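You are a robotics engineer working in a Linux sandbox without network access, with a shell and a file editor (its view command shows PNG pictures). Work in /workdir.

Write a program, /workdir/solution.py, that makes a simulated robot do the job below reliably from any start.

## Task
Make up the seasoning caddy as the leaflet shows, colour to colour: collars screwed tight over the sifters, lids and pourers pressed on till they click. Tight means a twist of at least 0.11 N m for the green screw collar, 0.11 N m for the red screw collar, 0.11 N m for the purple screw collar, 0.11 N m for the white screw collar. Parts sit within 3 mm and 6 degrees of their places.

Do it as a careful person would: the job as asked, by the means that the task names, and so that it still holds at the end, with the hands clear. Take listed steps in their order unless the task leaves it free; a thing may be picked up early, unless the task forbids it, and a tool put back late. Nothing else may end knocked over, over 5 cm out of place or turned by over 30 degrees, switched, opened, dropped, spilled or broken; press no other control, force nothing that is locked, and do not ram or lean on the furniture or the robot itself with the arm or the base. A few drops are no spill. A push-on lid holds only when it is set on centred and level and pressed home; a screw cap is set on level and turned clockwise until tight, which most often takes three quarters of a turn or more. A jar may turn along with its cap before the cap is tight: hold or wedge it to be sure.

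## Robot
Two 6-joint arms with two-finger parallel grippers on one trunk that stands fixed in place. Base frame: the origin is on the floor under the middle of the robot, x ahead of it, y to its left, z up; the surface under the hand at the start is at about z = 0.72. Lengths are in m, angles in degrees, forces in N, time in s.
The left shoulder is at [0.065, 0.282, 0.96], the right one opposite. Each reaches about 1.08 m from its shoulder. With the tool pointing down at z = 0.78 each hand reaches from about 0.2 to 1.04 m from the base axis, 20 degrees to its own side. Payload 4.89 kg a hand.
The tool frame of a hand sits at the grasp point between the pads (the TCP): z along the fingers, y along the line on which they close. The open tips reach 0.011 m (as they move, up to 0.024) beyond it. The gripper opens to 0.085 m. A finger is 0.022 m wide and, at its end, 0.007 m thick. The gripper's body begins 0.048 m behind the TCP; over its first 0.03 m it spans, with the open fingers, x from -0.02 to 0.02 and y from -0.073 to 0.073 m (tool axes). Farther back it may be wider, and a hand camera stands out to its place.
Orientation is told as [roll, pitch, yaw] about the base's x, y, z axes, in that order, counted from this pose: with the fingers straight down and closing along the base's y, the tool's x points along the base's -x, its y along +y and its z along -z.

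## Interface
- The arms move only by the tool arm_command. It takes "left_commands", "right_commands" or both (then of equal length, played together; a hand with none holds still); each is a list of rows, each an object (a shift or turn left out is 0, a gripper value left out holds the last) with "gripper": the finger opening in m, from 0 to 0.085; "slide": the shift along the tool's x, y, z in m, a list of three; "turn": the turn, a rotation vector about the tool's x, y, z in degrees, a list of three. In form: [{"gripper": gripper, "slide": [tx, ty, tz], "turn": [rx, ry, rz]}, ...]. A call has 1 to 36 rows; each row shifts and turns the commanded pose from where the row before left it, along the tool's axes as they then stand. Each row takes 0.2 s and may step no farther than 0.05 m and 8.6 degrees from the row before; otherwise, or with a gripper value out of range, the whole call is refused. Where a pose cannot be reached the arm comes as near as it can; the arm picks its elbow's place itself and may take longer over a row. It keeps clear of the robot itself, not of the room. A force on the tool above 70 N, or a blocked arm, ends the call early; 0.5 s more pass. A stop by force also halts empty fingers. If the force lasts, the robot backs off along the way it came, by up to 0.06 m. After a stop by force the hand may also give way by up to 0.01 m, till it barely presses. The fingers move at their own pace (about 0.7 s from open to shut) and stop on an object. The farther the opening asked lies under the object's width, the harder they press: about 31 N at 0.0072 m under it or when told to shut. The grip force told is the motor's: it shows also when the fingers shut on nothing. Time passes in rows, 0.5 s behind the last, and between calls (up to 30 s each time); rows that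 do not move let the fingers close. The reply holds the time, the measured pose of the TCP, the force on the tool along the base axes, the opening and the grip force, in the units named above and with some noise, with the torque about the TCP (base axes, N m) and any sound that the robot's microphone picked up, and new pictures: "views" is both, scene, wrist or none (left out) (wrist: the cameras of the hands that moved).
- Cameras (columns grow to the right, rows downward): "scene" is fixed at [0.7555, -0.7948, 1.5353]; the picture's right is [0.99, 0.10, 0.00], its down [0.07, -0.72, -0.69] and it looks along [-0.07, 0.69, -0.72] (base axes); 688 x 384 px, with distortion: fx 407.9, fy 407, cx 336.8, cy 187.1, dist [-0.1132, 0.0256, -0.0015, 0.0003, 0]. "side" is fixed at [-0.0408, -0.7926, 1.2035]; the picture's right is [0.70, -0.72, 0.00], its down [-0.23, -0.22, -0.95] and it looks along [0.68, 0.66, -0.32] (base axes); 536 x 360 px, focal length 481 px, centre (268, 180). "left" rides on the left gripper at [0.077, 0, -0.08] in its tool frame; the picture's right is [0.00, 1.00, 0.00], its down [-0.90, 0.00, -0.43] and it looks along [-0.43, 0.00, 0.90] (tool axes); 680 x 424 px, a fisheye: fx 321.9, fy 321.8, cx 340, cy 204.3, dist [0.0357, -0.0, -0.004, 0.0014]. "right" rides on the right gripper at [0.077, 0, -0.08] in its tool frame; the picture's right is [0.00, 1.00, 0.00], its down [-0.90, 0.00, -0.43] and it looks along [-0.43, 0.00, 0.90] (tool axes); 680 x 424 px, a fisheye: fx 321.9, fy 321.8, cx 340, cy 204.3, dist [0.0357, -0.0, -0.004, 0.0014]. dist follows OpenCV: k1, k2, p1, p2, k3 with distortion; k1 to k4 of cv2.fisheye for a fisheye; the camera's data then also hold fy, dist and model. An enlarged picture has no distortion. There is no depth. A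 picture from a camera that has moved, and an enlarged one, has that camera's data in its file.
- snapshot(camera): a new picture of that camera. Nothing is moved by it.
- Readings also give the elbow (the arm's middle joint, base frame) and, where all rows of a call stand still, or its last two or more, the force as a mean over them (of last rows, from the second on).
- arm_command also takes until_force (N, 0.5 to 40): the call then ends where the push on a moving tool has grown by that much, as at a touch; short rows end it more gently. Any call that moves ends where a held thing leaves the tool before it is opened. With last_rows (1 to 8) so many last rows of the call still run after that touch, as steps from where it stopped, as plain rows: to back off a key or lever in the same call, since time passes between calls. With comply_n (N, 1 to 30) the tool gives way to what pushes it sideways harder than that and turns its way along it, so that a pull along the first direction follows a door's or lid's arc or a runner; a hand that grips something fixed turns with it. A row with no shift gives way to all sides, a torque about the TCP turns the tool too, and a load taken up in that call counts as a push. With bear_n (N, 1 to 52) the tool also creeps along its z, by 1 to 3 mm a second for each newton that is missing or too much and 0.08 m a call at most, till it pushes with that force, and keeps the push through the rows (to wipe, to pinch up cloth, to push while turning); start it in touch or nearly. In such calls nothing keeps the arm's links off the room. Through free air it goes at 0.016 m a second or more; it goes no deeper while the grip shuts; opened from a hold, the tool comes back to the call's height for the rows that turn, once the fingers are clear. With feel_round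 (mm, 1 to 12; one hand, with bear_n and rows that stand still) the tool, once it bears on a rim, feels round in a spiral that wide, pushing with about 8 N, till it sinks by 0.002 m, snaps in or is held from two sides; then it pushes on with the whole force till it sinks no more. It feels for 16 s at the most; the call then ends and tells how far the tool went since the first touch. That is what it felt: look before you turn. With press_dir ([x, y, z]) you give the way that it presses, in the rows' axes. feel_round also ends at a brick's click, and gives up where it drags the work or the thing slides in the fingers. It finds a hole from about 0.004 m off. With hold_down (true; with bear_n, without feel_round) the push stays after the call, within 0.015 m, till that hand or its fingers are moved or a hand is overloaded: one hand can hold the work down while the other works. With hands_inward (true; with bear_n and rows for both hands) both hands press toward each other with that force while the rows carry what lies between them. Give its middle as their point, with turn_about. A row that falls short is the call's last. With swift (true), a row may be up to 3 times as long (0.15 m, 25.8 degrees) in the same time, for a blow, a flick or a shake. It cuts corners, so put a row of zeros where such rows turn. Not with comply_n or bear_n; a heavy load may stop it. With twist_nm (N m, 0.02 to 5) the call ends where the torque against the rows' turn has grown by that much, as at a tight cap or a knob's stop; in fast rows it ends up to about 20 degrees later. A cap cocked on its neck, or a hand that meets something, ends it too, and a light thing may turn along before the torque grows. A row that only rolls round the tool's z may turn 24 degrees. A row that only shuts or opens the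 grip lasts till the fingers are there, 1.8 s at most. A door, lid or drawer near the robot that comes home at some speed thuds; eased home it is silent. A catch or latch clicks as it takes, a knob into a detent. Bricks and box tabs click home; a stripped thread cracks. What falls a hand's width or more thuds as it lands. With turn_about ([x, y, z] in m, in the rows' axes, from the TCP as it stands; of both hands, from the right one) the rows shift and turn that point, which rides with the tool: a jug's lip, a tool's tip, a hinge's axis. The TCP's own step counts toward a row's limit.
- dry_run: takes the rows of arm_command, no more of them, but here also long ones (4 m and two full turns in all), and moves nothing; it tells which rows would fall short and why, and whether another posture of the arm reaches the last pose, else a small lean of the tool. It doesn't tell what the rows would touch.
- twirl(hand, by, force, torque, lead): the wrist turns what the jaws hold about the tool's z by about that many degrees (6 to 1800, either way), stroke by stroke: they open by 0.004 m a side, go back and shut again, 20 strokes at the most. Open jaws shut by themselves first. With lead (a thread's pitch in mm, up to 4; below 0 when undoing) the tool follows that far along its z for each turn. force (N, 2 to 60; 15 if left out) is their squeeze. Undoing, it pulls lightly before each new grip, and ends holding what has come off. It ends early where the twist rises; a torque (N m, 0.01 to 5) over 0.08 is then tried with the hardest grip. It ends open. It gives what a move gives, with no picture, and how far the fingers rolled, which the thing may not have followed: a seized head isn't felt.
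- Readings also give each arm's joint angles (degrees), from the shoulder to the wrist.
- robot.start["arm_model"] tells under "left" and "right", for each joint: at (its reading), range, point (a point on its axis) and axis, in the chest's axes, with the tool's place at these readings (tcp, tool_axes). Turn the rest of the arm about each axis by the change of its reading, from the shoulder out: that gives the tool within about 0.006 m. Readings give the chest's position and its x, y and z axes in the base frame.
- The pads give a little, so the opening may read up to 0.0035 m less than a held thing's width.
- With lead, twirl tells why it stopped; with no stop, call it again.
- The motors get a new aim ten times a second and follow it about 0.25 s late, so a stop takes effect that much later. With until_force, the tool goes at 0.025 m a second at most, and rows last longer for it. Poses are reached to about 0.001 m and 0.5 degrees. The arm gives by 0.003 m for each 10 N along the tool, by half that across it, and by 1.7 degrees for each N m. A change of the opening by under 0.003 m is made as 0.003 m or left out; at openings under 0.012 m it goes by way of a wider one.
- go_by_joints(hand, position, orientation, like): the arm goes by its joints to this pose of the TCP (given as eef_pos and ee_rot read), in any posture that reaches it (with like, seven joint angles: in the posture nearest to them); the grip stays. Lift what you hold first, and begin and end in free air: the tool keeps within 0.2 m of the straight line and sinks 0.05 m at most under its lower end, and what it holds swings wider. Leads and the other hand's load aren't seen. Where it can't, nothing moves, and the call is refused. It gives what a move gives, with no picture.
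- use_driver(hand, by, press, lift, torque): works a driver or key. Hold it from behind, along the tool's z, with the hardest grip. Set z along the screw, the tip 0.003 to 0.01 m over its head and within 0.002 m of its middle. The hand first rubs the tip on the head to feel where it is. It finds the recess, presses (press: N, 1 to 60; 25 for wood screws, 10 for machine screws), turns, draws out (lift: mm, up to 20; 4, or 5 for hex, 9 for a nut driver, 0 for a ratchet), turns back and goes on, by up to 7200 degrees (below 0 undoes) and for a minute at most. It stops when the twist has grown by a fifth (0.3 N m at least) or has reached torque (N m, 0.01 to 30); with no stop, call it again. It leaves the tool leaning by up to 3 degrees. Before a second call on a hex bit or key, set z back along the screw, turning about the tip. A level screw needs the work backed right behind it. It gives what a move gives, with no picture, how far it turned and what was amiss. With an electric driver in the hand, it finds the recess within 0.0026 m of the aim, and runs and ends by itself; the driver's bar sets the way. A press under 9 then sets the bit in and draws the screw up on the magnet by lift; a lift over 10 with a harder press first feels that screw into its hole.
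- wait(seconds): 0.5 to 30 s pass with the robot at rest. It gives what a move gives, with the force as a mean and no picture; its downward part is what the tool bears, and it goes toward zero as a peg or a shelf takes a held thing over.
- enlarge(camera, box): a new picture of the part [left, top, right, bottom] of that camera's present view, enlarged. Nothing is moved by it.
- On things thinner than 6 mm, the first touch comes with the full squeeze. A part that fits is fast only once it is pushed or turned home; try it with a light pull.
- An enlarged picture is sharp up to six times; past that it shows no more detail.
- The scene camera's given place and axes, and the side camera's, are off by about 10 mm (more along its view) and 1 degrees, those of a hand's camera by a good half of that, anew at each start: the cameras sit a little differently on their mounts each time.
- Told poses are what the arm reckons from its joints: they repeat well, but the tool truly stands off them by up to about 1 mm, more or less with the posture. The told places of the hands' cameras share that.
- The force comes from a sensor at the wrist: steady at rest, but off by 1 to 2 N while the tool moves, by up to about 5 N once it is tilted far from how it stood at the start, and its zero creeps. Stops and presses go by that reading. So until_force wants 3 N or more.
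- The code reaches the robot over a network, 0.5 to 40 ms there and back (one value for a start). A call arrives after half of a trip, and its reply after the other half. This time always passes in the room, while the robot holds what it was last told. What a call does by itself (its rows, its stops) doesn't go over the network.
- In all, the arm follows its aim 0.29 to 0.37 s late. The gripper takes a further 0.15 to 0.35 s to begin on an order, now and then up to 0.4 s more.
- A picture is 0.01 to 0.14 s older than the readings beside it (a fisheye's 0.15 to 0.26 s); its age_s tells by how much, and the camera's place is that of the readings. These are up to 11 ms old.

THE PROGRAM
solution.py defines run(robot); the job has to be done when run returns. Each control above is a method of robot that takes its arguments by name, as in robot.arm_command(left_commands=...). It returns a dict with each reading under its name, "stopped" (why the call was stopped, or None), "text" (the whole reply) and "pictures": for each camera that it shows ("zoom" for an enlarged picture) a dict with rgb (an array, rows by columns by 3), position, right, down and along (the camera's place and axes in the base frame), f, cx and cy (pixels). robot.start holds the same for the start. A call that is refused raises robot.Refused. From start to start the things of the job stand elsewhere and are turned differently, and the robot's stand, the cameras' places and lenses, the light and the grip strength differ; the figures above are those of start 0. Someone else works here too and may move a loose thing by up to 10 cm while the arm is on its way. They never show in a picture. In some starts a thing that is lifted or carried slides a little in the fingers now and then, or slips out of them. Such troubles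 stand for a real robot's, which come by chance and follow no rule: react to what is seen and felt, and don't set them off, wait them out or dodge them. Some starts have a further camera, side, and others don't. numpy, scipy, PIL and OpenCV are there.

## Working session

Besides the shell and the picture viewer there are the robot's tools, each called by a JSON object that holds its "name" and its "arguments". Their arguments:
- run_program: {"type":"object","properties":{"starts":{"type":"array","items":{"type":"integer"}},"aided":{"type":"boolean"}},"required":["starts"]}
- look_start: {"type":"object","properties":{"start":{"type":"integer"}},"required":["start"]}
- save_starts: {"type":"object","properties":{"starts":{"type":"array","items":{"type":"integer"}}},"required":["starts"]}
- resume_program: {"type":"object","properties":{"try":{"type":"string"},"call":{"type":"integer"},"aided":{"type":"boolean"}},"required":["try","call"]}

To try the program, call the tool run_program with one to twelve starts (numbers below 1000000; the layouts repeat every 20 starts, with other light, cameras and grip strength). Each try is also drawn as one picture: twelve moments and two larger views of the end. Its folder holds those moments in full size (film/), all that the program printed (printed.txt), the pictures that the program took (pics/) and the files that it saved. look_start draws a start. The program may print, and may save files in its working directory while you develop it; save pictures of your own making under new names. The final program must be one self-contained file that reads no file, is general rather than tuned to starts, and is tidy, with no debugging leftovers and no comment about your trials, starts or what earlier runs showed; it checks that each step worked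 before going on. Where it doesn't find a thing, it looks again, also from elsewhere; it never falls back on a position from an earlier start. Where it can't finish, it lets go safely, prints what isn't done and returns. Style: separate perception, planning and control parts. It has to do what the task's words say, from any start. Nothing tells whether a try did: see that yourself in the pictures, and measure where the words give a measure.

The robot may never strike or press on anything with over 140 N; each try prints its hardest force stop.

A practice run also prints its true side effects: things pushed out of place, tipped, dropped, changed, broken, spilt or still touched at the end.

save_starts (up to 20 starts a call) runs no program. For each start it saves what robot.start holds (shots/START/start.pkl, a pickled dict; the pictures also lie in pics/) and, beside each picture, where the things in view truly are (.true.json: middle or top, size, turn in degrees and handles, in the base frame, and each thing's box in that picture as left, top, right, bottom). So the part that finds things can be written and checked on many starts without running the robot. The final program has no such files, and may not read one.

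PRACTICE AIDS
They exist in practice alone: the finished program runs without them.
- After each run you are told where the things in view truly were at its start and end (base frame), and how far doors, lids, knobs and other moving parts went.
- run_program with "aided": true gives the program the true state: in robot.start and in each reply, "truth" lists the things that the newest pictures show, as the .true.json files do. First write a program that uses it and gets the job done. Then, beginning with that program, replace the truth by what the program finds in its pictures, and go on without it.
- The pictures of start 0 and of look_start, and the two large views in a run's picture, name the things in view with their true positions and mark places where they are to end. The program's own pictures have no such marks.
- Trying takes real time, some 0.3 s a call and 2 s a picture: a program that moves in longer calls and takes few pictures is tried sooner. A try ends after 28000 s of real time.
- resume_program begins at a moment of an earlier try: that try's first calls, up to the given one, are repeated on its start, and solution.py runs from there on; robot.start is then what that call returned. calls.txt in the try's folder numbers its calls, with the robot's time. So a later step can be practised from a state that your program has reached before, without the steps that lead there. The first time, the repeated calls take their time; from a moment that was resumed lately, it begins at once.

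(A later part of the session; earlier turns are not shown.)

```bash
cd /workdir && cat src/75_handle.py src/80_seat.py src/90_job.py
```

```text
# ======================================================================================================================
# The job: picking up and putting down
# ======================================================================================================================

def take(cell, arm, thing, grasp):
    """Looks at the part from close by, lowers the open fingers round it, grips it and lifts it a little."""
    grip = grasp.inverse() @ thing.pose
    above = UP * (thing.outline()[:, 2].max() + HOVER - grasp.p[2])
    arm.set_opening(clear_opening(thing))
    cell.travel(arm, grasp.shifted(above))
    confirm(cell.scene, arm, thing)
    grasp = thing.pose @ grip.inverse()
    arm.move(grasp.shifted(above - UP * 0.02))
    if arm.feel_toward(grasp, 5):
        raise Missing(thing)
    confirm(cell.scene, arm, thing)
    arm.move(thing.pose @ grip.inverse())
    arm.close_on(thing)
    cell.scene.loose.remove(thing)
    arm.rise(arm.pose.p[2] + 0.015)


def resting_place(cell, arm, pitch):
    """The tool pose that sets the held part on a free spot, pitched by this much and handy for the worker; or None."""
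    scene, part, worker = cell.scene, arm.held, cell.worker
    attitude = part.at(arm.pose.nudged((0, 0, 0, 0, pitch, 0)) @ part.pose).settled()

    def handy(thing):
        if scene.clearance(thing.outline()) < 0.012:
            return False
        if thing.attitude == UPRIGHT or thing.attitude not in thing.shape.attitudes:
            return True
        return any(roomiest(scene, worker.chain, grasps[::3], open_hand(thing), None)
                   for grasps, _ in rolling_grasps(thing))

    for spot in free_spots(scene, {arm.chain, worker.chain}):
        rests = [part.resting(spot, turn("z", angle) @ attitude) for angle in np.radians(np.arange(0, 360, 20))]
        tool = cell.choose(arm, [setting_down(part, rest) for rest in rests if handy(rest)], open_hand(part))
        if tool:
            return tool
    return None


def touch_down(cell, arm, pitch):
    """Lowers the held part on a free spot. Returns the pose that it should have, and how far above that it touched."""
    part = arm.held
    tool = resting_place(cell, arm, pitch) or resting_place(cell, arm, 0.0)
    if tool is None:
        raise Setback(f"no room to put the {part} down")
    rest = tool @ part.pose
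    cell.travel(arm, tool.shifted(UP * 0.04))
    if seen_in_hand(arm):
        tool = rest @ part.pose.inverse()
    arm.move(tool.shifted(UP * 0.025))
    arm.feel_toward(tool.shifted(-UP * 0.004), 4, row=0.003)
    if not arm.gripping():
        raise Setback(f"the {part} has left the fingers")
    return rest, arm.pose.p[2] - tool.p[2]


def put_down(cell, arm, pitch=0.0):
    """Sets the held part on the table, pitched by this much if there is room for that.

    If it touches too early, it is tried elsewhere; the same touch there means that it hangs lower in the fingers.
    """
    scene = cell.scene
    rest, early = touch_down(cell, arm, pitch)
    if early > 0.012:
        scene.unhandy += [rest.p] * 3
        rest, again = touch_down(cell, arm, 0.0)
        if again > 0.012 and abs(again - early) > 0.003:
            raise Setback(f"the {arm.held} did not come down on the table")
    part = arm.release()
    part = part.resting(part.middle[:2], rest.R)
    scene.take_in([part])
    arm.rise_over(part)
    if part.attitude not in part.shape.attitudes:
        look_round(cell, part)


def bring(cell, thing):
    """Moves a part a step nearer to standing where the worker can take it from straight above."""
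    arms = sorted(cell.arms, key=lambda arm: level_gap(arm.chain.base, thing.middle))
    for ways, arm in itertools.product(ways_to_bring(thing), arms):
        for grasps, pitch in ways:
            grasp = cell.choose(arm, grasps, open_hand(thing), thing.middle)
            if grasp:
                take(cell, arm, thing, grasp)
                seen_in_hand(arm)
                if not pitch:
                    cell.scene.unhandy.append(thing.middle)
                put_down(cell, arm, pitch)
                return
    raise Missing(thing)


def pick_up(cell, kind, colour):
    """Ends with the part for this place held upright in the worker's hand."""
    for _ in range(6):
        thing = find(cell, kind, colour)
        grasps = standing_grasps(thing, 0) if thing.attitude == UPRIGHT else []
        grasp = cell.choose(cell.worker, grasps, open_hand(thing), thing.middle)
        if grasp:
            take(cell, cell.worker, thing, grasp)
            check_hold(cell.worker)
            return
        bring(cell, thing)
    raise Setback(f"the {thing} cannot be brought within reach")


# ======================================================================================================================
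# The job: putting the parts in their places
# ======================================================================================================================

TIGHTENING_TORQUE = 0.25  # N m; a good margin over the twist that counts as tight
TWIRL_OPENING = 0.07
PRESSING_FORCE = 35
CLICK = re.compile("snap|click")
LANDINGS = {  # the force of the first touch in its place, and how high over its seat a part may stand then
    "jar": (6, 0.008), "cruet": (6, 0.008), "sifter": (4, 0.0045), "collar": (4, THREAD_TRAVEL + 0.003),
    "lid": (4, 0.0035), "pourer": (4, 0.008)}
RETOUCHES = [np.zeros(3)] + [0.0007 * turn("z", angle)[:, 0] for angle in np.radians((0, 180, 60, 240, 120, 300))]
PRESSING_OPENINGS = {"collar": 0.029, "lid": 0.016, "pourer": 0.014}  # puts the fingertips on the part's flat top


def screwing_hand():
    """Points over the room that the hand sweeps as it screws."""
    points = hand_points(TWIRL_OPENING)
    return np.concatenate([points @ turn("z", angle).T for angle in np.radians((-90, -45, 0, 45, 90))])


def line_up(cell, colour):
    """Brings the held part level and exactly over its place, just short of touching. Returns the pose to end in."""
    arm, scene = cell.worker, cell.scene
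    part = arm.held
    goal = scene.place_of(part.kind, colour)
    options = [goal.nudged((0, 0, 0, 0, 0, angle)) @ part.pose.inverse() for angle in fitting_turns(part)]
    tool = cell.choose(arm, options, screwing_hand() if part.kind == "collar" else open_hand(part), goal.p)
    if tool is None:
        raise BadHold(f"no room to set the {part} in its place")
    turned = goal.inverse() @ tool @ part.pose
    rim = TABLE + CADDY_HEIGHT
    if part.kind in BASE_OF:
        rim = scene.seated_thing(BASE_OF[part.kind], colour).outline()[:, 2].max()

    def tool_at(foot):
        end = scene.place_of(part.kind, colour) @ turned
        return end.shifted(UP * (foot - end.p[2])) @ part.pose.inverse()

    cell.travel(arm, tool_at(max(rim + HOVER, CARRY_HEIGHT + 0.005)))
    track_caddy(scene, arm)
    arm.move(tool_at(rim + HOVER))
    check_hold(arm)
    if part.kind in BASE_OF and not measure_seated(scene, arm, BASE_OF[part.kind], colour):
        cell.done.discard((BASE_OF[part.kind], colour))
        raise BadHold(f"the place for the {part} is not seen clearly")
    arm.move(tool_at(rim + 0.007), pace=0.5)
    check_hold(arm)
    arm.move(tool_at(rim + 0.004))
    return tool_at(scene.place_of(part.kind, colour).p[2])


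def lower_into(arm, end):
    """Lowers the held part until it rests in its place. Where it meets the rim, it is tried a hair to the side."""
    force, highest = LANDINGS[arm.held.kind]
    rise = UP * (arm.aim.p[2] - end.p[2])
    for aside in RETOUCHES:
        arm.move(end.shifted(aside + rise))
        if not (arm.feel_toward(end.shifted(aside - UP * 0.004), force, row=0.002) and arm.gripping()):
            break
        if arm.pose.p[2] - end.p[2] < highest:
            return
    raise BadHold(f"the {arm.held} did not go into its place")


def set_on(cell, colour):
    """Sets the held part on its place, presses it if it is to click, and lets go of it."""
    arm, scene = cell.worker, cell.scene
    kind = arm.held.kind
    end = line_up(cell, colour)
    arm.heard = ""
    lower_into(arm, end)
    scene.seat(kind, colour, arm.load()[0].pose)
    if kind in ("lid", "pourer"):
        arm.feel_toward(arm.aim.shifted(-UP * 0.013), 15, row=0.001)
    part = arm.release()
    if kind != "collar":
        arm.rise_over(part)


def over_seated(cell, kind, colour, body, twist):
    """A tool pose with which to come down on the middle of a seated part's top."""
    thing = cell.scene.seated_thing(kind, colour)
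    top = thing.pose.p + UP * (thing.length + fingertip(0.02))
    poses = [hand_pose(top, yaw) for yaw in np.radians(np.arange(0, 360, 20))]
    ranked = roomiest(cell.scene, cell.worker.chain, poses, body, top, twist)
    if not ranked:
        raise Setback(f"no room over the {thing}")
    return ranked[0]


def hover_over(cell, kind, colour, twist):
    arm = cell.worker
    cell.travel(arm, over_seated(cell, kind, colour, arm.body(), twist).shifted(UP * 0.07))
    track_caddy(cell.scene, arm)


def check_seated(cell, kind, colour):
    """Makes sure by eye that a part is in its place, from other sides too if the first look does not show it."""
    for twist in (None, *np.radians((80, -80, 0))):
        if twist is not None:
            hover_over(cell, kind, colour, twist)
        if measure_seated(cell.scene, cell.worker, kind, colour):
            return
    thing = cell.scene.seated_thing(kind, colour)
    del cell.scene.seated[kind, colour]
    raise Missing(thing)


def press_top(cell, kind, colour, force):
    """Presses on a seated part with the fingertips. Returns how far its top stands above where it should."""
    arm = cell.worker
    opening = PRESSING_OPENINGS[kind]
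    tool = over_seated(cell, kind, colour, hand_points(opening), arm.twist)
    tool = tool.shifted(UP * (fingertip(opening) - fingertip(0.02)))
    arm.set_opening(opening)
    arm.move(tool.shifted(UP * (arm.pose.p[2] - tool.p[2])))
    arm.move(tool.shifted(UP * 0.014))
    if not arm.feel_toward(tool.shifted(-UP * 0.005), 4, row=0.002):
        raise Setback(f"the {colour} {kind} is not under the fingers")
    if force > 4:
        arm.feel_toward(tool.shifted(-UP * 0.022), force, row=0.001)
    proud = arm.pose.p[2] - tool.p[2]
    arm.rise(tool.p[2] + 0.05)
    return proud


def press_home(cell, kind, colour):
    """Presses a lid or pourer harder, with the fingertips, if it has not clicked yet."""
    arm = cell.worker
    check_seated(cell, kind, colour)
    if not CLICK.search(arm.heard):
        proud = press_top(cell, kind, colour, PRESSING_FORCE)
        if not CLICK.search(arm.heard) and proud > 0.0005:
            cell.scene.loosen(kind, colour)
            raise Setback(f"the {colour} {kind} did not click")


def round_collar(cell, colour, raised):
    """Brings the open fingers down round a seated collar, upright and with room to screw. Returns the collar."""
    arm = cell.worker
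    collar = cell.scene.seated_thing("collar", colour)
    collar.pose = collar.pose.shifted(UP * raised)
    grasps = roomiest(cell.scene, arm.chain, standing_grasps(collar, 0), screwing_hand(), collar.middle, arm.twist)
    if not grasps:
        raise Setback(f"no room for the fingers round the {collar}")
    arm.set_opening(clear_opening(collar))
    arm.move(grasps[0].shifted(UP * (arm.pose.p[2] - grasps[0].p[2])))
    if arm.feel_toward(grasps[0], 5):
        raise Setback(f"the fingers do not go round the {collar}")
    return collar


def square_up(cell, colour):
    """Turns a jar back by its collar where tightening has left it askew in its pocket."""
    arm = cell.worker
    for _ in range(3):
        skew = jar_skew(cell.scene, arm, colour)
        if skew is None or abs(skew) < np.radians(2):
            return
        arm.close_on(round_collar(cell, colour, 0.0))
        arm.move(Pose(arm.aim.p, turn("z", -skew) @ arm.aim.R), pace=0.1)
        arm.rise_over(arm.release())


def screw_tight(cell, kind, colour):
    """Screws a collar down until the twist is reached and it sits at full depth; else unscrews it for a fresh start."""
    arm = cell.worker
    proud = THREAD_TRAVEL
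    for _ in range(3):
        collar = round_collar(cell, colour, proud)
        tight = arm.twirl(1260, TIGHTENING_TORQUE)
        arm.rise_over(collar)
        proud = press_top(cell, kind, colour, 4)
        if tight and proud < 0.0015:
            check_seated(cell, kind, colour)
            square_up(cell, colour)
            return
    round_collar(cell, colour, proud)
    arm.twirl(-1080, 4 * TIGHTENING_TORQUE)
    arm.set_opening(TWIRL_OPENING)
    cell.scene.loosen(kind, colour)
    raise Setback(f"the {colour} collar did not screw down")


FINISHING = {"jar": check_seated, "sifter": check_seated, "collar": screw_tight,
             "lid": press_home, "cruet": check_seated, "pourer": press_home}


# ======================================================================================================================
# The job: its steps in order, and what to do when one fails
# ======================================================================================================================

PLACES = [(kind, colour) for kind in STEPS for colour in SHAPES["jar" if kind == "sifter" else kind].colours]
ATTEMPT_TWISTS = np.radians((0, 0, 60, -60, 30, -30, 100, -100))


def recover(cell, setback, kind, colour):
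    """Frees the hands where need be, and gets what is known of the scene in line with what is there."""
    scene = cell.scene
    lost = [setback.thing] if isinstance(setback, Missing) else []
    for arm in cell.arms:
        if arm.held and not arm.gripping():
            part = arm.release()
            lost.append(part)
            if part.kind == kind and level_gap(part.middle, scene.place_of(kind, colour).p) < 0.005:
                scene.seat(kind, colour, part.pose)
                scene.loosen(kind, colour)
    for thing in lost:
        scene.write_off(thing)
    if isinstance(setback, CaddyMoved):
        find_caddy(cell)
    for arm in cell.arms:
        ready = arm is cell.worker and arm.held and arm.held.kind == kind and arm.held.pose.R[2, 2] < -0.97
        if arm.held and (isinstance(setback, BadHold) or not ready):
            put_down(cell, arm)
    for thing in lost:
        look_round(cell, thing)


def work_on(cell, kind, colour):
    """Takes the part for a place from wherever it has got to until it is fast there."""
    if (kind, colour) in cell.scene.seated:
        hover_over(cell, kind, colour, cell.twist)
    else:
        if cell.worker.held is None:
            pick_up(cell, kind, colour)
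        set_on(cell, colour)
    FINISHING[kind](cell, kind, colour)
    cell.done.add((kind, colour))


def still_to_do(cell):
    return [place for place in PLACES if place not in cell.done]


def assemble(cell):
    """Works on the first place that is not done, again and again; each place gets so many attempts."""
    twists = {place: list(ATTEMPT_TWISTS) for place in PLACES}
    setback = None
    while still_to_do(cell):
        place = still_to_do(cell)[0]
        if not twists[place]:
            raise Stuck(f"every attempt at the {place[1]} place's {place[0]} has failed")
        cell.twist = twists[place].pop(0)
        try:
            if setback:
                recover(cell, setback, *place)
            work_on(cell, *place)
            setback = None
        except Setback as trouble:
            setback = trouble
            print(f"Trying again: {setback}.")


def empty_hand(cell, arm):
    """Puts down what an arm still holds: on a free spot, or failing that on whatever is under it."""
    try:
        if arm.held and arm.gripping():
            put_down(cell, arm)
    except Setback:
        for part in arm.load():
            arm.feel_toward(arm.aim.shifted(UP * (TABLE - part.outline()[:, 2].min())), 4)
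    if arm.held:
        arm.release()


def withdraw(cell):
    """Takes both hands out of the way, empty."""
    for arm in cell.arms:
        try:
            empty_hand(cell, arm)
            cell.park(arm)
        except Setback as trouble:
            print(f"The {arm.hand} arm could not withdraw: {trouble}.")


def run(robot):
    cell = Cell(robot)
    try:
        first_survey(cell)
        assemble(cell)
    except Stuck as trouble:
        print(f"Giving up: {trouble}.")
    withdraw(cell)
    left = ", ".join(f"{kind} ({colour})" for kind, colour in still_to_do(cell))
    print(f"Not done: {left}." if left else "The caddy is made up.")
```

```bash
cd /workdir && cat src/50_plan.py
```

```text
# ======================================================================================================================
# Planning: reach, clearance, grasps and paths
# ======================================================================================================================

POINTING_DOWN = np.diag([-1.0, 1.0, -1.0])
CARRY_HEIGHT = TABLE + 0.145  # above the tallest loose part, wherever that may have been put
LOW_CARRY_HEIGHT = TABLE + 0.04  # above the small parts, so that a slip does little harm
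LOW_CARRY_BERTH = 0.05  # from tall things
CADDY_BERTH = 0.15  # from where the caddy was last seen, on the way to it with a part
FINGER_GAP = 0.004  # between an open finger and the part
TIP_HEIGHTS = {"jar": 0.040, "cruet": 0.062, "sifter": 0.0065, "collar": 0.003, "lid": 0.0028, "pourer": 0.004}
LYING_GRIPS = {"jar": 0.035, "cruet": 0.055, "sifter": 0.0095, "collar": 0.0125, "lid": 0.0113, "pourer": 0.013}
ROLLING_LEANS = np.radians((55, -35))  # a quarter turn apart; both keep the hand and its camera off the table


def hand_pose(position, yaw, pitch=0.0):
    """The tool pointing down, leant by pitch about its closing axis, then turned by yaw."""
    return Pose(np.asarray(position, float), turn("z", yaw) @ turn("y", pitch) @ POINTING_DOWN)


class Kinematics:
    """One arm's joint chain, built from the robot's own model."""

    def __init__(self, model, chest):
        used = [i for i, axis in enumerate(model["axis"]) if np.linalg.norm(axis) > 0.5]
        self.axes = unit(np.array(model["axis"])[used] @ chest.R.T)
        self.points = chest.to_world(np.array(model["point"])[used])
        self.home = np.radians(model["at"])[used]
        self.limits = np.radians(model["range"])[used].T
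        tool_axes = Rotation.from_matrix(np.array(model["tool_axes"]).T).as_matrix()
        self.tool = chest @ Pose(np.array(model["tcp"]), tool_axes)
        self.base = self.points[0]
        self.home_bearing = self.bearing(self.tool.p)

    def bearing(self, point):
        return np.arctan2(point[1] - self.base[1], point[0] - self.base[0])

    def forward(self, joints):
        """The tool's pose, and a point on each joint's axis with that axis."""
        turns = Rotation.from_rotvec(self.axes * (joints - self.home)[:, None]).as_matrix()
        frame, points, axes = Pose(np.zeros(3)), [], []
        for R, point, axis in zip(turns, self.points, self.axes):
            points.append(frame.to_world(point))
            axes.append(frame.R @ axis)
            frame = frame @ Pose(point - R @ point, R)
        return frame @ self.tool, np.array(points), np.array(axes)

    def solve(self, pose, spare):
        """Joint angles that put the tool at the pose in the arm's usual posture, or None.

        They keep off the ends of their ranges: well with a spare of 1, not at all with 0.
        """
        joints = self.home.copy()
        swing = self.bearing(pose.p) - self.home_bearing
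        joints[0] += swing * self.axes[0, 2]
        joints[-1] += wrap(pose.yaw - self.tool.yaw - swing) * np.sign(self.axes[-1, 2])
        for _ in range(25):
            tool, points, axes = self.forward(joints)
            error = np.concatenate([pose.p - tool.p, 0.3 * Rotation.from_matrix(pose.R @ tool.R.T).as_rotvec()])
            if np.linalg.norm(error) < 3e-4:
                joints[-1] = wrap(joints[-1])
                low, high = self.limits + spare * np.radians([[10, 8, 18, 10, 10, 8], [-10, -8, -8, -10, -10, -8]])
                inside = (joints > low).all() and (joints < high).all()
                return joints if inside and np.sin(joints[4]) * np.sin(self.home[4]) > 0.3 + 0.1 * spare else None
            slopes = np.vstack([np.cross(axes, tool.p - points).T, 0.3 * axes.T])
            step = slopes.T @ np.linalg.solve(slopes @ slopes.T + 1e-4 * np.eye(6), error)
            joints += step * min(1.0, 0.4 / abs(step).max())
        return None

    def wrist_yaw(self, pose):
        """The tool's yaw, counted so that going from one such yaw to another keeps the last joint in its range."""
        reach = np.linalg.norm((pose.p - self.base)[:2])
        offset = self.axes[1] @ (self.tool.p - self.base)
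        middle = self.bearing(pose.p) - np.arcsin(np.clip(offset / reach, -1, 1))
        return middle + wrap(pose.yaw - middle)

    def link_points(self, joints):
        """Points along the middle of the forearm and the wrist."""
        points = self.forward(joints)[1]
        return np.concatenate([np.linspace(points[i], points[i + 1], 6) for i in (2, 3, 4)])


def hand_points(opening):
    """Points all over the hand's surface, in the tool frame."""
    clouds = []
    for index, (low, high) in enumerate(hand_boxes(opening)):
        spacing = 0.006 if index < 4 else 0.014
        counts = np.ceil((high - low) / spacing).astype(int) + 1
        cells = np.array(list(itertools.product(*map(range, counts))))
        clouds.append(low + (high - low) * cells[((cells == 0) | (cells == counts - 1)).any(1)] / (counts - 1))
    return np.concatenate(clouds)


class Scene:
    """What is known to be where: the caddy with the parts seated in it, the loose parts and the leaflet."""

    def __init__(self, caddy, leaflet):
        self.caddy, self.leaflet = caddy, leaflet
        self.loose = []
        self.seated = {}  # (kind, colour of the pocket) -> pose in the caddy's frame
        self.lost = []  # parts as they were last known before they fell or were missed
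        self.spots = []
        self.unhandy = []  # places from which a part had to be shifted before it could be worked on
        self.span = (-LEAFLET_HALF_WIDTH, LEAFLET_HALF_WIDTH)  # how far to either side of the leaflet parts were seen

    def seated_thing(self, kind, colour):
        return Thing(kind, colour if kind != "sifter" else "grey", self.caddy @ self.seated[kind, colour])

    def seated_things(self):
        return [self.seated_thing(*place) for place in self.seated]

    def place_of(self, kind, colour):
        """Where a part is to end."""
        if kind not in BASE_OF:
            return pocket_pose(self.caddy, colour)
        return self.seated_thing(BASE_OF[kind], colour).pose.shifted(UP * SEAT_HEIGHTS[kind])

    def take_in(self, found):
        """Adds newly seen loose parts. Each replaces what was thought to lie at its place, unless that is far surer."""
        for thing in found:
            rivals = [other for other in self.loose if thing.crowds(other, 0.03)]
            if all(str(other) == str(thing) or other.score < thing.score + 0.3 for other in rivals):
                self.loose = [thing] + [other for other in self.loose if other not in rivals]
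        asides = [*self.span, *(self.leaflet.to_local(thing.middle)[1] for thing in found)]
        self.span = min(asides), max(asides)

    def seat(self, kind, colour, pose):
        """Notes a part as standing level in its place, at this pose as seen from above."""
        seat = Pose.flat(*pose.p[:2], self.place_of(kind, colour).p[2], pose.yaw)
        self.seated[kind, colour] = self.caddy.inverse() @ seat

    def loosen(self, kind, colour):
        """Counts a part that may sit badly in its place as a loose one that rests there."""
        thing = self.seated_thing(kind, colour)
        self.loose.append(Thing(kind, thing.colour, thing.pose.shifted(UP * THREAD_TRAVEL * (kind == "collar")), 2.0))
        del self.seated[kind, colour]

    def write_off(self, thing):
        """Counts a part as lost, and doubts whatever is seen in its place later."""
        self.loose = [other for other in self.loose if other is not thing]
        self.lost.append(thing)

    def likeliest(self, kind, colour):
        """The loose part that is most surely of this kind and fits this colour, or None."""
        def sureness(thing):
            doubts = sum(other.kind == kind and np.linalg.norm(other.middle - thing.middle) < 0.02
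                         for other in self.lost)
            return thing.score - 0.3 * doubts - np.maximum(np.linalg.norm(thing.middle - self.caddy.p) - 0.3, 0)

        fitting = [thing for thing in self.loose if thing.kind == kind and thing.colour in (colour, "grey")]
        return max(fitting, key=sureness, default=None)

    def mark_spots(self, plan, bareness):
        """Notes where parts can be put down: where some lie now, and on bare table within the span that they cover."""
        sure = np.array([thing.middle for thing in self.loose if thing.score > 0.9] + [self.caddy.p])
        span = self.leaflet.to_local(sure)[:, :2]
        places = np.dstack([plan.x, plan.y, np.full_like(plan.x, TABLE)])[::8, ::8][bareness[::8, ::8] > 0.035]
        places = np.concatenate([places, sure[:-1]])
        local = self.leaflet.to_local(places)[:, :2]
        self.spots = list(places[((local > span.min(0) + 0.02) & (local < span.max(0) - 0.02)).all(1), :2])

    def in_front_of(self, thing, eye):
        """The other parts that lie between the eye and this one, as seen from above."""
        reach = level_gap(thing.middle, eye)
        return [other for other in self.loose + self.seated_things()
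                if level_gap(other.middle, eye) < reach and 0.01 < level_gap(other.middle, thing.middle) < reach]

    def ruled_out(self, point):
        """Whether no loose part can lie on the table there."""
        depth, aside, _ = self.leaflet.to_local(point)
        return (depth > LEAFLET_DEPTH or (depth > 0 and abs(aside) < LEAFLET_HALF_WIDTH)
                or (abs(self.caddy.to_local(point)[:2]) < np.add(CADDY_HALF, 0.005)).all())

    def prisms(self, things):
        """Upright obstacles as (pose, half sizes of the core, radius round the core, top)."""
        prisms = [(self.caddy, CADDY_HALF, 0.0, TABLE + CADDY_HEIGHT)]
        for thing in things:
            shape, pose = thing.shape, thing.pose
            top = thing.middle[2] + (shape.height - thing.length / 2) * abs(pose.R[2, 2]) + shape.radius * thing.slant
            if thing.attitude == LYING or thing.leaning:
                flat = Pose.flat(*thing.middle[:2], yaw=thing.heading)
                half_length = thing.length / 2 * thing.slant + shape.radius * abs(pose.R[2, 2])
                prisms.append((flat, (half_length, shape.radius), 0.0, top))
                if thing.kind == "pourer":
                    prisms.append((flat.nudged((0.024, 0, 0, 0, 0, 0)), (0.012, 0), 0.004, top - 0.01))
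            elif shape.square:
                prisms += [(pose, (0.02, 0.02), 0.004, top - 0.014), (pose, (0, 0), shape.contours[1][2] + 0.002, top)]
            elif thing.kind == "pourer":
                prisms += [(pose, (0, 0), shape.radius, pose.p[2] + POURER_CAP), (pose, (0, 0), 0.004, top)]
            else:
                prisms.append((pose, (0, 0), shape.radius, top))
        return prisms

    def clearance(self, points, target=None):
        """The least distance from the points to anything but the table and the parts that stand at the target point.

        What stands to the sides of the job's things is not known, so the table is taken to rise there like a bank.
        """
        things = [thing for thing in self.loose + self.seated_things()
                  if target is None or level_gap(thing.middle, target) > 0.01]
        depth, aside, height = self.leaflet.to_local(points).T
        face = height * np.sin(LEAFLET_LEAN) - depth * np.cos(LEAFLET_LEAN)
        card = np.max([face, -depth, abs(aside) - LEAFLET_HALF_WIDTH, height - LEAFLET_HEIGHT], axis=0)
        bank = np.minimum(np.maximum(self.span[0] - aside, aside - self.span[1]) - 0.045, 0.25)
        least = min(card.min() - 0.003, LEAFLET_DEPTH - depth.max(), (height - bank).min())
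        low, high = points.min(0), points.max(0)
        for pose, half, radius, top in self.prisms(things):
            away = np.maximum(low - pose.p, pose.p - high)[:2].max() - np.hypot(*half) - radius
            if max(away, low[2] - top) < least:
                beyond = abs(pose.to_local(points)[:, :2]) - half
                sideways = np.linalg.norm(np.maximum(beyond, 0), axis=1) + np.minimum(beyond.max(1), 0) - radius
                least = min(least, np.maximum(sideways, points[:, 2] - top).min())
        return least

    def off_caddy(self, points):
        """How far points are from the caddy, as seen from above."""
        return np.linalg.norm(np.maximum(abs(self.caddy.to_local(points)[..., :2]) - CADDY_HALF, 0), axis=-1)

    def off_bottles(self, point):
        """How far a point is from the nearest loose jar or cruet, as seen from above."""
        return min((level_gap(point, thing.middle) - thing.shape.radius for thing in self.loose if thing.shape.square),
                   default=1.0)

    def room_for(self, chain, poses, body, target=None, spare=1.0):
        """The least clearance of the body's points and the arm's links over the tool poses; -1 if out of reach."""
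        least = 1.0
        for pose in poses:
            joints = chain.solve(pose, spare)
            if joints is None:
                return -1.0
            links = self.clearance(chain.link_points(joints), target) - 0.06
            least = min(least, links, self.clearance(pose.to_world(body), target))
        return least


def roomiest(scene, chain, poses, body, target, twist=0.0):
    """These tool poses, each come to from above, as far as there is room: most room first, then the wrist nearest to
    this twist from straight."""
    ranked = []
    for pose in poses:
        lowest = pose.to_world(body)[:, 2].min()
        stops = [pose.shifted(UP * rise) for rise in (max(CARRY_HEIGHT + 0.01 - lowest, 0.07), 0.06, 0.025, 0)]
        room = scene.room_for(chain, stops, body, target) if lowest > TABLE + 0.001 else 0
        if room > 0.002:
            ranked.append((min(room, 0.012) - 0.0012 * abs(wrap(pose.yaw - chain.bearing(pose.p) - twist)), pose))
    return [pose for _, pose in sorted(ranked, key=lambda entry: -entry[0])]


def free_spots(scene, chains):
    """Places at which to put a part down, well within the reach of these arms: most room first, and well spread."""
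    def merit(spot):
        room = scene.clearance(np.array([[*spot, TABLE + 0.005]]))
        strain = sum(max(abs(np.linalg.norm(spot - chain.base[:2]) - 0.55) - 0.12, 0) for chain in chains)
        strain += max(np.linalg.norm(spot - scene.caddy.p[:2]) - 0.27, 0)
        failures = sum(level_gap(spot, place) < 0.04 for place in scene.unhandy)
        return min(room, 0.1) - 0.5 * strain - 0.03 * failures if room > 0.045 else -np.inf

    chosen = []
    for value, spot in sorted(((merit(spot), spot) for spot in scene.spots), key=lambda entry: -entry[0]):
        if value > -np.inf and all(np.linalg.norm(spot - other) > 0.05 for other in chosen):
            chosen.append(spot)
    return chosen[:12]


def grip_width(thing):
    """Where a part that rests like this is taken: an overturned sifter by its plug, all else at its widest."""
    return 2 * (SIFTER_PLUG if (thing.kind, thing.attitude) == ("sifter", OVERTURNED) else thing.shape.radius)


def clear_opening(thing):
    return 2 * (thing.shape.radius + FINGER_GAP)


def open_hand(thing):
    """Points over the hand as it is opened to go round a part."""
    return hand_points(clear_opening(thing))


def fitting_turns(thing):
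    """The turns about its own axis that leave a part as good as before."""
    return np.radians(np.arange(0, 360, 90 if thing.shape.square else 15))


def grasp_at(thing, tips, yaw, lean):
    """The tool pose that has the ends of the fingers at this point once they have closed on the part."""
    tool = hand_pose(tips, yaw, lean)
    return tool.shifted(-fingertip(grip_width(thing)) * tool.R[:, 2])


def standing_grasps(thing, lean):
    """Tool poses that take an upright or overturned part by its sides, leant by this much about the closing axis.

    Where the part itself leans, they lean with it, and only those are kept whose fingers close on the level.
    """
    level = thing.turned_about_middle(thing.settled())
    height = TIP_HEIGHTS[thing.kind] + 0.009 * abs(np.sin(lean)) - thing.length / 2
    yaws = thing.heading + np.array([0, np.pi]) if thing.leaning else thing.pose.yaw + fitting_turns(thing)
    grasps = [grasp_at(thing, thing.middle + turn("z", yaw) @ (-0.007 * np.sin(2 * lean), 0, height), yaw, lean)
              for yaw in yaws]
    return [thing.pose @ level.pose.inverse() @ grasp for grasp in grasps]


def lying_grasp(thing, about, lean):
    """The tool pose that takes a lying part across its axis, turned from its heading and leant by these angles."""
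    depth = min(thing.shape.radius - 0.0035 - 0.011 * abs(np.sin(lean)), 0.0066)
    tips = thing.pose.to_world(UP * LYING_GRIPS[thing.kind]) - UP * depth
    return grasp_at(thing, tips, thing.heading + about, lean)


def rolling_grasps(thing):
    """Grasps, each list with its lean, from which a quarter turn of the hand brings a part nearer to upright."""
    if thing.attitude == LYING:
        return [([lying_grasp(thing, np.pi * (lean < 0), lean)], lean) for lean in ROLLING_LEANS]
    return [(standing_grasps(thing, lean), lean) for lean in ROLLING_LEANS]


def ways_to_bring(thing):
    """Groups of ways to move a part that cannot be taken upright from straight above, best first.

    A way is a list of grasps and how far the hand is to pitch before it puts the part down. A part that is not upright
    is rolled over by a quarter turn; where there is no room for that, it is first laid elsewhere.
    """
    if thing.attitude == LYING:
        shifts = [([lying_grasp(thing, about, lean) for about in (0, np.pi) for lean in np.radians(leans)], 0.0)
                  for leans in ((0,), (20, -20), (40, -35))]
    else:
        shifts = [(standing_grasps(thing, lean), 0.0) for lean in np.radians((0, 15, -15, 30, -30, 42))]
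    rolls = [(grasps, -np.sign(lean) * np.pi / 2) for grasps, lean in rolling_grasps(thing)]
    half = len(shifts) // 2
    return [rolls * (thing.attitude != UPRIGHT), shifts[:half], shifts[half:]]


def setting_down(part, rest):
    """The tool pose that brings a held part to rest; a little higher if the fingers would meet the table first."""
    tool = rest.pose @ part.pose.inverse()
    return tool.shifted(UP * np.clip(TABLE + 0.0012 - tool.to_world(open_hand(part))[:, 2].min(), 0, 0.012))


def glide(chain, start, end):
    """A function from 0..1 to the poses between two, with the wrist turning the way that its range allows."""
    yaws = chain.wrist_yaw(start), chain.wrist_yaw(end)
    leans = [turn("z", -yaw) @ pose.R for yaw, pose in zip(yaws, (start, end))]
    change = Rotation.from_matrix(leans[0].T @ leans[1]).as_rotvec()

    def between(share):
        lean = leans[0] @ Rotation.from_rotvec(share * change).as_matrix()
        return Pose(start.p + share * (end.p - start.p), turn("z", yaws[0] + share * (yaws[1] - yaws[0])) @ lean)

    return between, np.linalg.norm(end.p - start.p), abs(yaws[1] - yaws[0]) + np.linalg.norm(change)


def sampled(chain, corners, shift, angle):
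    """Poses along the path through the corners, no farther apart than the shift and the angle."""
    poses = corners[:1]
    for start, end in zip(corners, corners[1:]):
        between, length, turned = glide(chain, start, end)
        poses += map(between, np.linspace(0, 1, int(max(length / shift, turned / angle)) + 2)[1:])
    return poses


def plain_routes(scene, chain, first, last):
    """Ways across between two poses: straight, bowed away from the trunk, and drawn back from the leaflet."""
    drawn_back = [pose.shifted((min(0, scene.leaflet.p[0] - 0.09 - pose.p[0]), 0, 0)) for pose in (first, last)]
    bow = glide(chain, first, last)[0](0.5)
    bow = bow.shifted((max(0, chain.base[0] + 0.45 - bow.p[0]), 0, 0))
    return [[first, last], [first, bow, last], [first, *drawn_back, last]]


def routes_round_caddy(scene, chain, first, last):
    """The ways by the caddy's corners that keep a load off the open pockets better than the straight one does."""
    def cost(points):
        track = np.concatenate([np.linspace(a, b, 30) for a, b in zip(points, points[1:])])
        return np.linalg.norm(np.diff(track, axis=0), axis=1) @ (1 + 8 * (scene.off_caddy(track[1:]) < 0.025))

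    x, y = np.add(CADDY_HALF, 0.04)
    corners = scene.caddy.to_world([(x, y, 0), (x, -y, 0), (-x, -y, 0), (-x, y, 0)])
    corners[:, 2] = max(first.p[2], last.p[2])
    ways = [[first.p, *corners[(start + step * np.arange(count)) % 4], last.p]
            for start in range(4) for step, count in ((1, 1), (1, 2), (-1, 2))]
    between = glide(chain, first, last)[0]
    routes = []
    for points in sorted((way for way in ways if cost(way) < cost([first.p, last.p]) - 0.1), key=cost)[:4]:
        lengths = np.cumsum(np.linalg.norm(np.diff(points, axis=0), axis=1))
        shares = lengths / lengths[-1]
        routes.append([first] + [Pose(point, between(share).R) for point, share in zip(points[1:], shares)])
    return routes


def begun_low(scene, chain, route, body, height, berth):
    """The route with its beginning brought down to this height, for as long as it stays this far from the caddy and
    nothing tall is near."""
    def lowered(pose):
        return pose.shifted(UP * (height - pose.p[2]))

    def safe(pose):
        return (scene.off_caddy(pose.p) > berth and scene.off_bottles(pose.p) > LOW_CARRY_BERTH
                and scene.room_for(chain, [lowered(pose)], body, spare=0.4) > 0.008)

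    if not safe(route[0]):
        return route
    for count in range(1, len(route)):
        leg = sampled(chain, route[count - 1:count + 1], 0.02, 0.2)
        reached = list(itertools.takewhile(safe, leg))
        if len(reached) < len(leg):
            return [*map(lowered, route[:count] + reached[-1:]), *reached[-1:], *route[count:]]
    return [*map(lowered, route)]


def plan_path(scene, chain, start, end, body, loaded=False):
    """Poses that lead up, across and down to the end pose, no higher than it takes to clear everything; or None."""
    sag = max(pose.p[2] - pose.to_world(body)[:, 2].min() for pose in (start, end))
    most, best = -0.003, None
    for height in CARRY_HEIGHT + sag + np.arange(0, 0.16, 0.03):
        first, last = (pose.shifted(UP * max(0, height - pose.p[2])) for pose in (start, end))
        needed = np.clip(scene.room_for(chain, [first, last], body, spare=0.4) - 0.002, 0.004, 0.02)
        routes = routes_round_caddy(scene, chain, first, last) if loaded else []
        for route in routes + plain_routes(scene, chain, first, last):
            surplus = scene.room_for(chain, sampled(chain, route, 0.025, 0.25), body, spare=0.4) - needed
            if surplus > most:
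                most, best = surplus, route
            if most >= 0:
                break
        if most >= 0:
            break
    low = LOW_CARRY_HEIGHT + sag
    berth = LOW_CARRY_BERTH if scene.off_caddy(end.p) else CADDY_BERTH
    if best and loaded and start.p[2] < low:
        best = begun_low(scene, chain, best, body, low, berth)
    if best and loaded and end.p[2] < low + 0.02 < best[-1].p[2]:
        best = begun_low(scene, chain, best[::-1], body, low, berth)[::-1]
    return best and best + [end]
```

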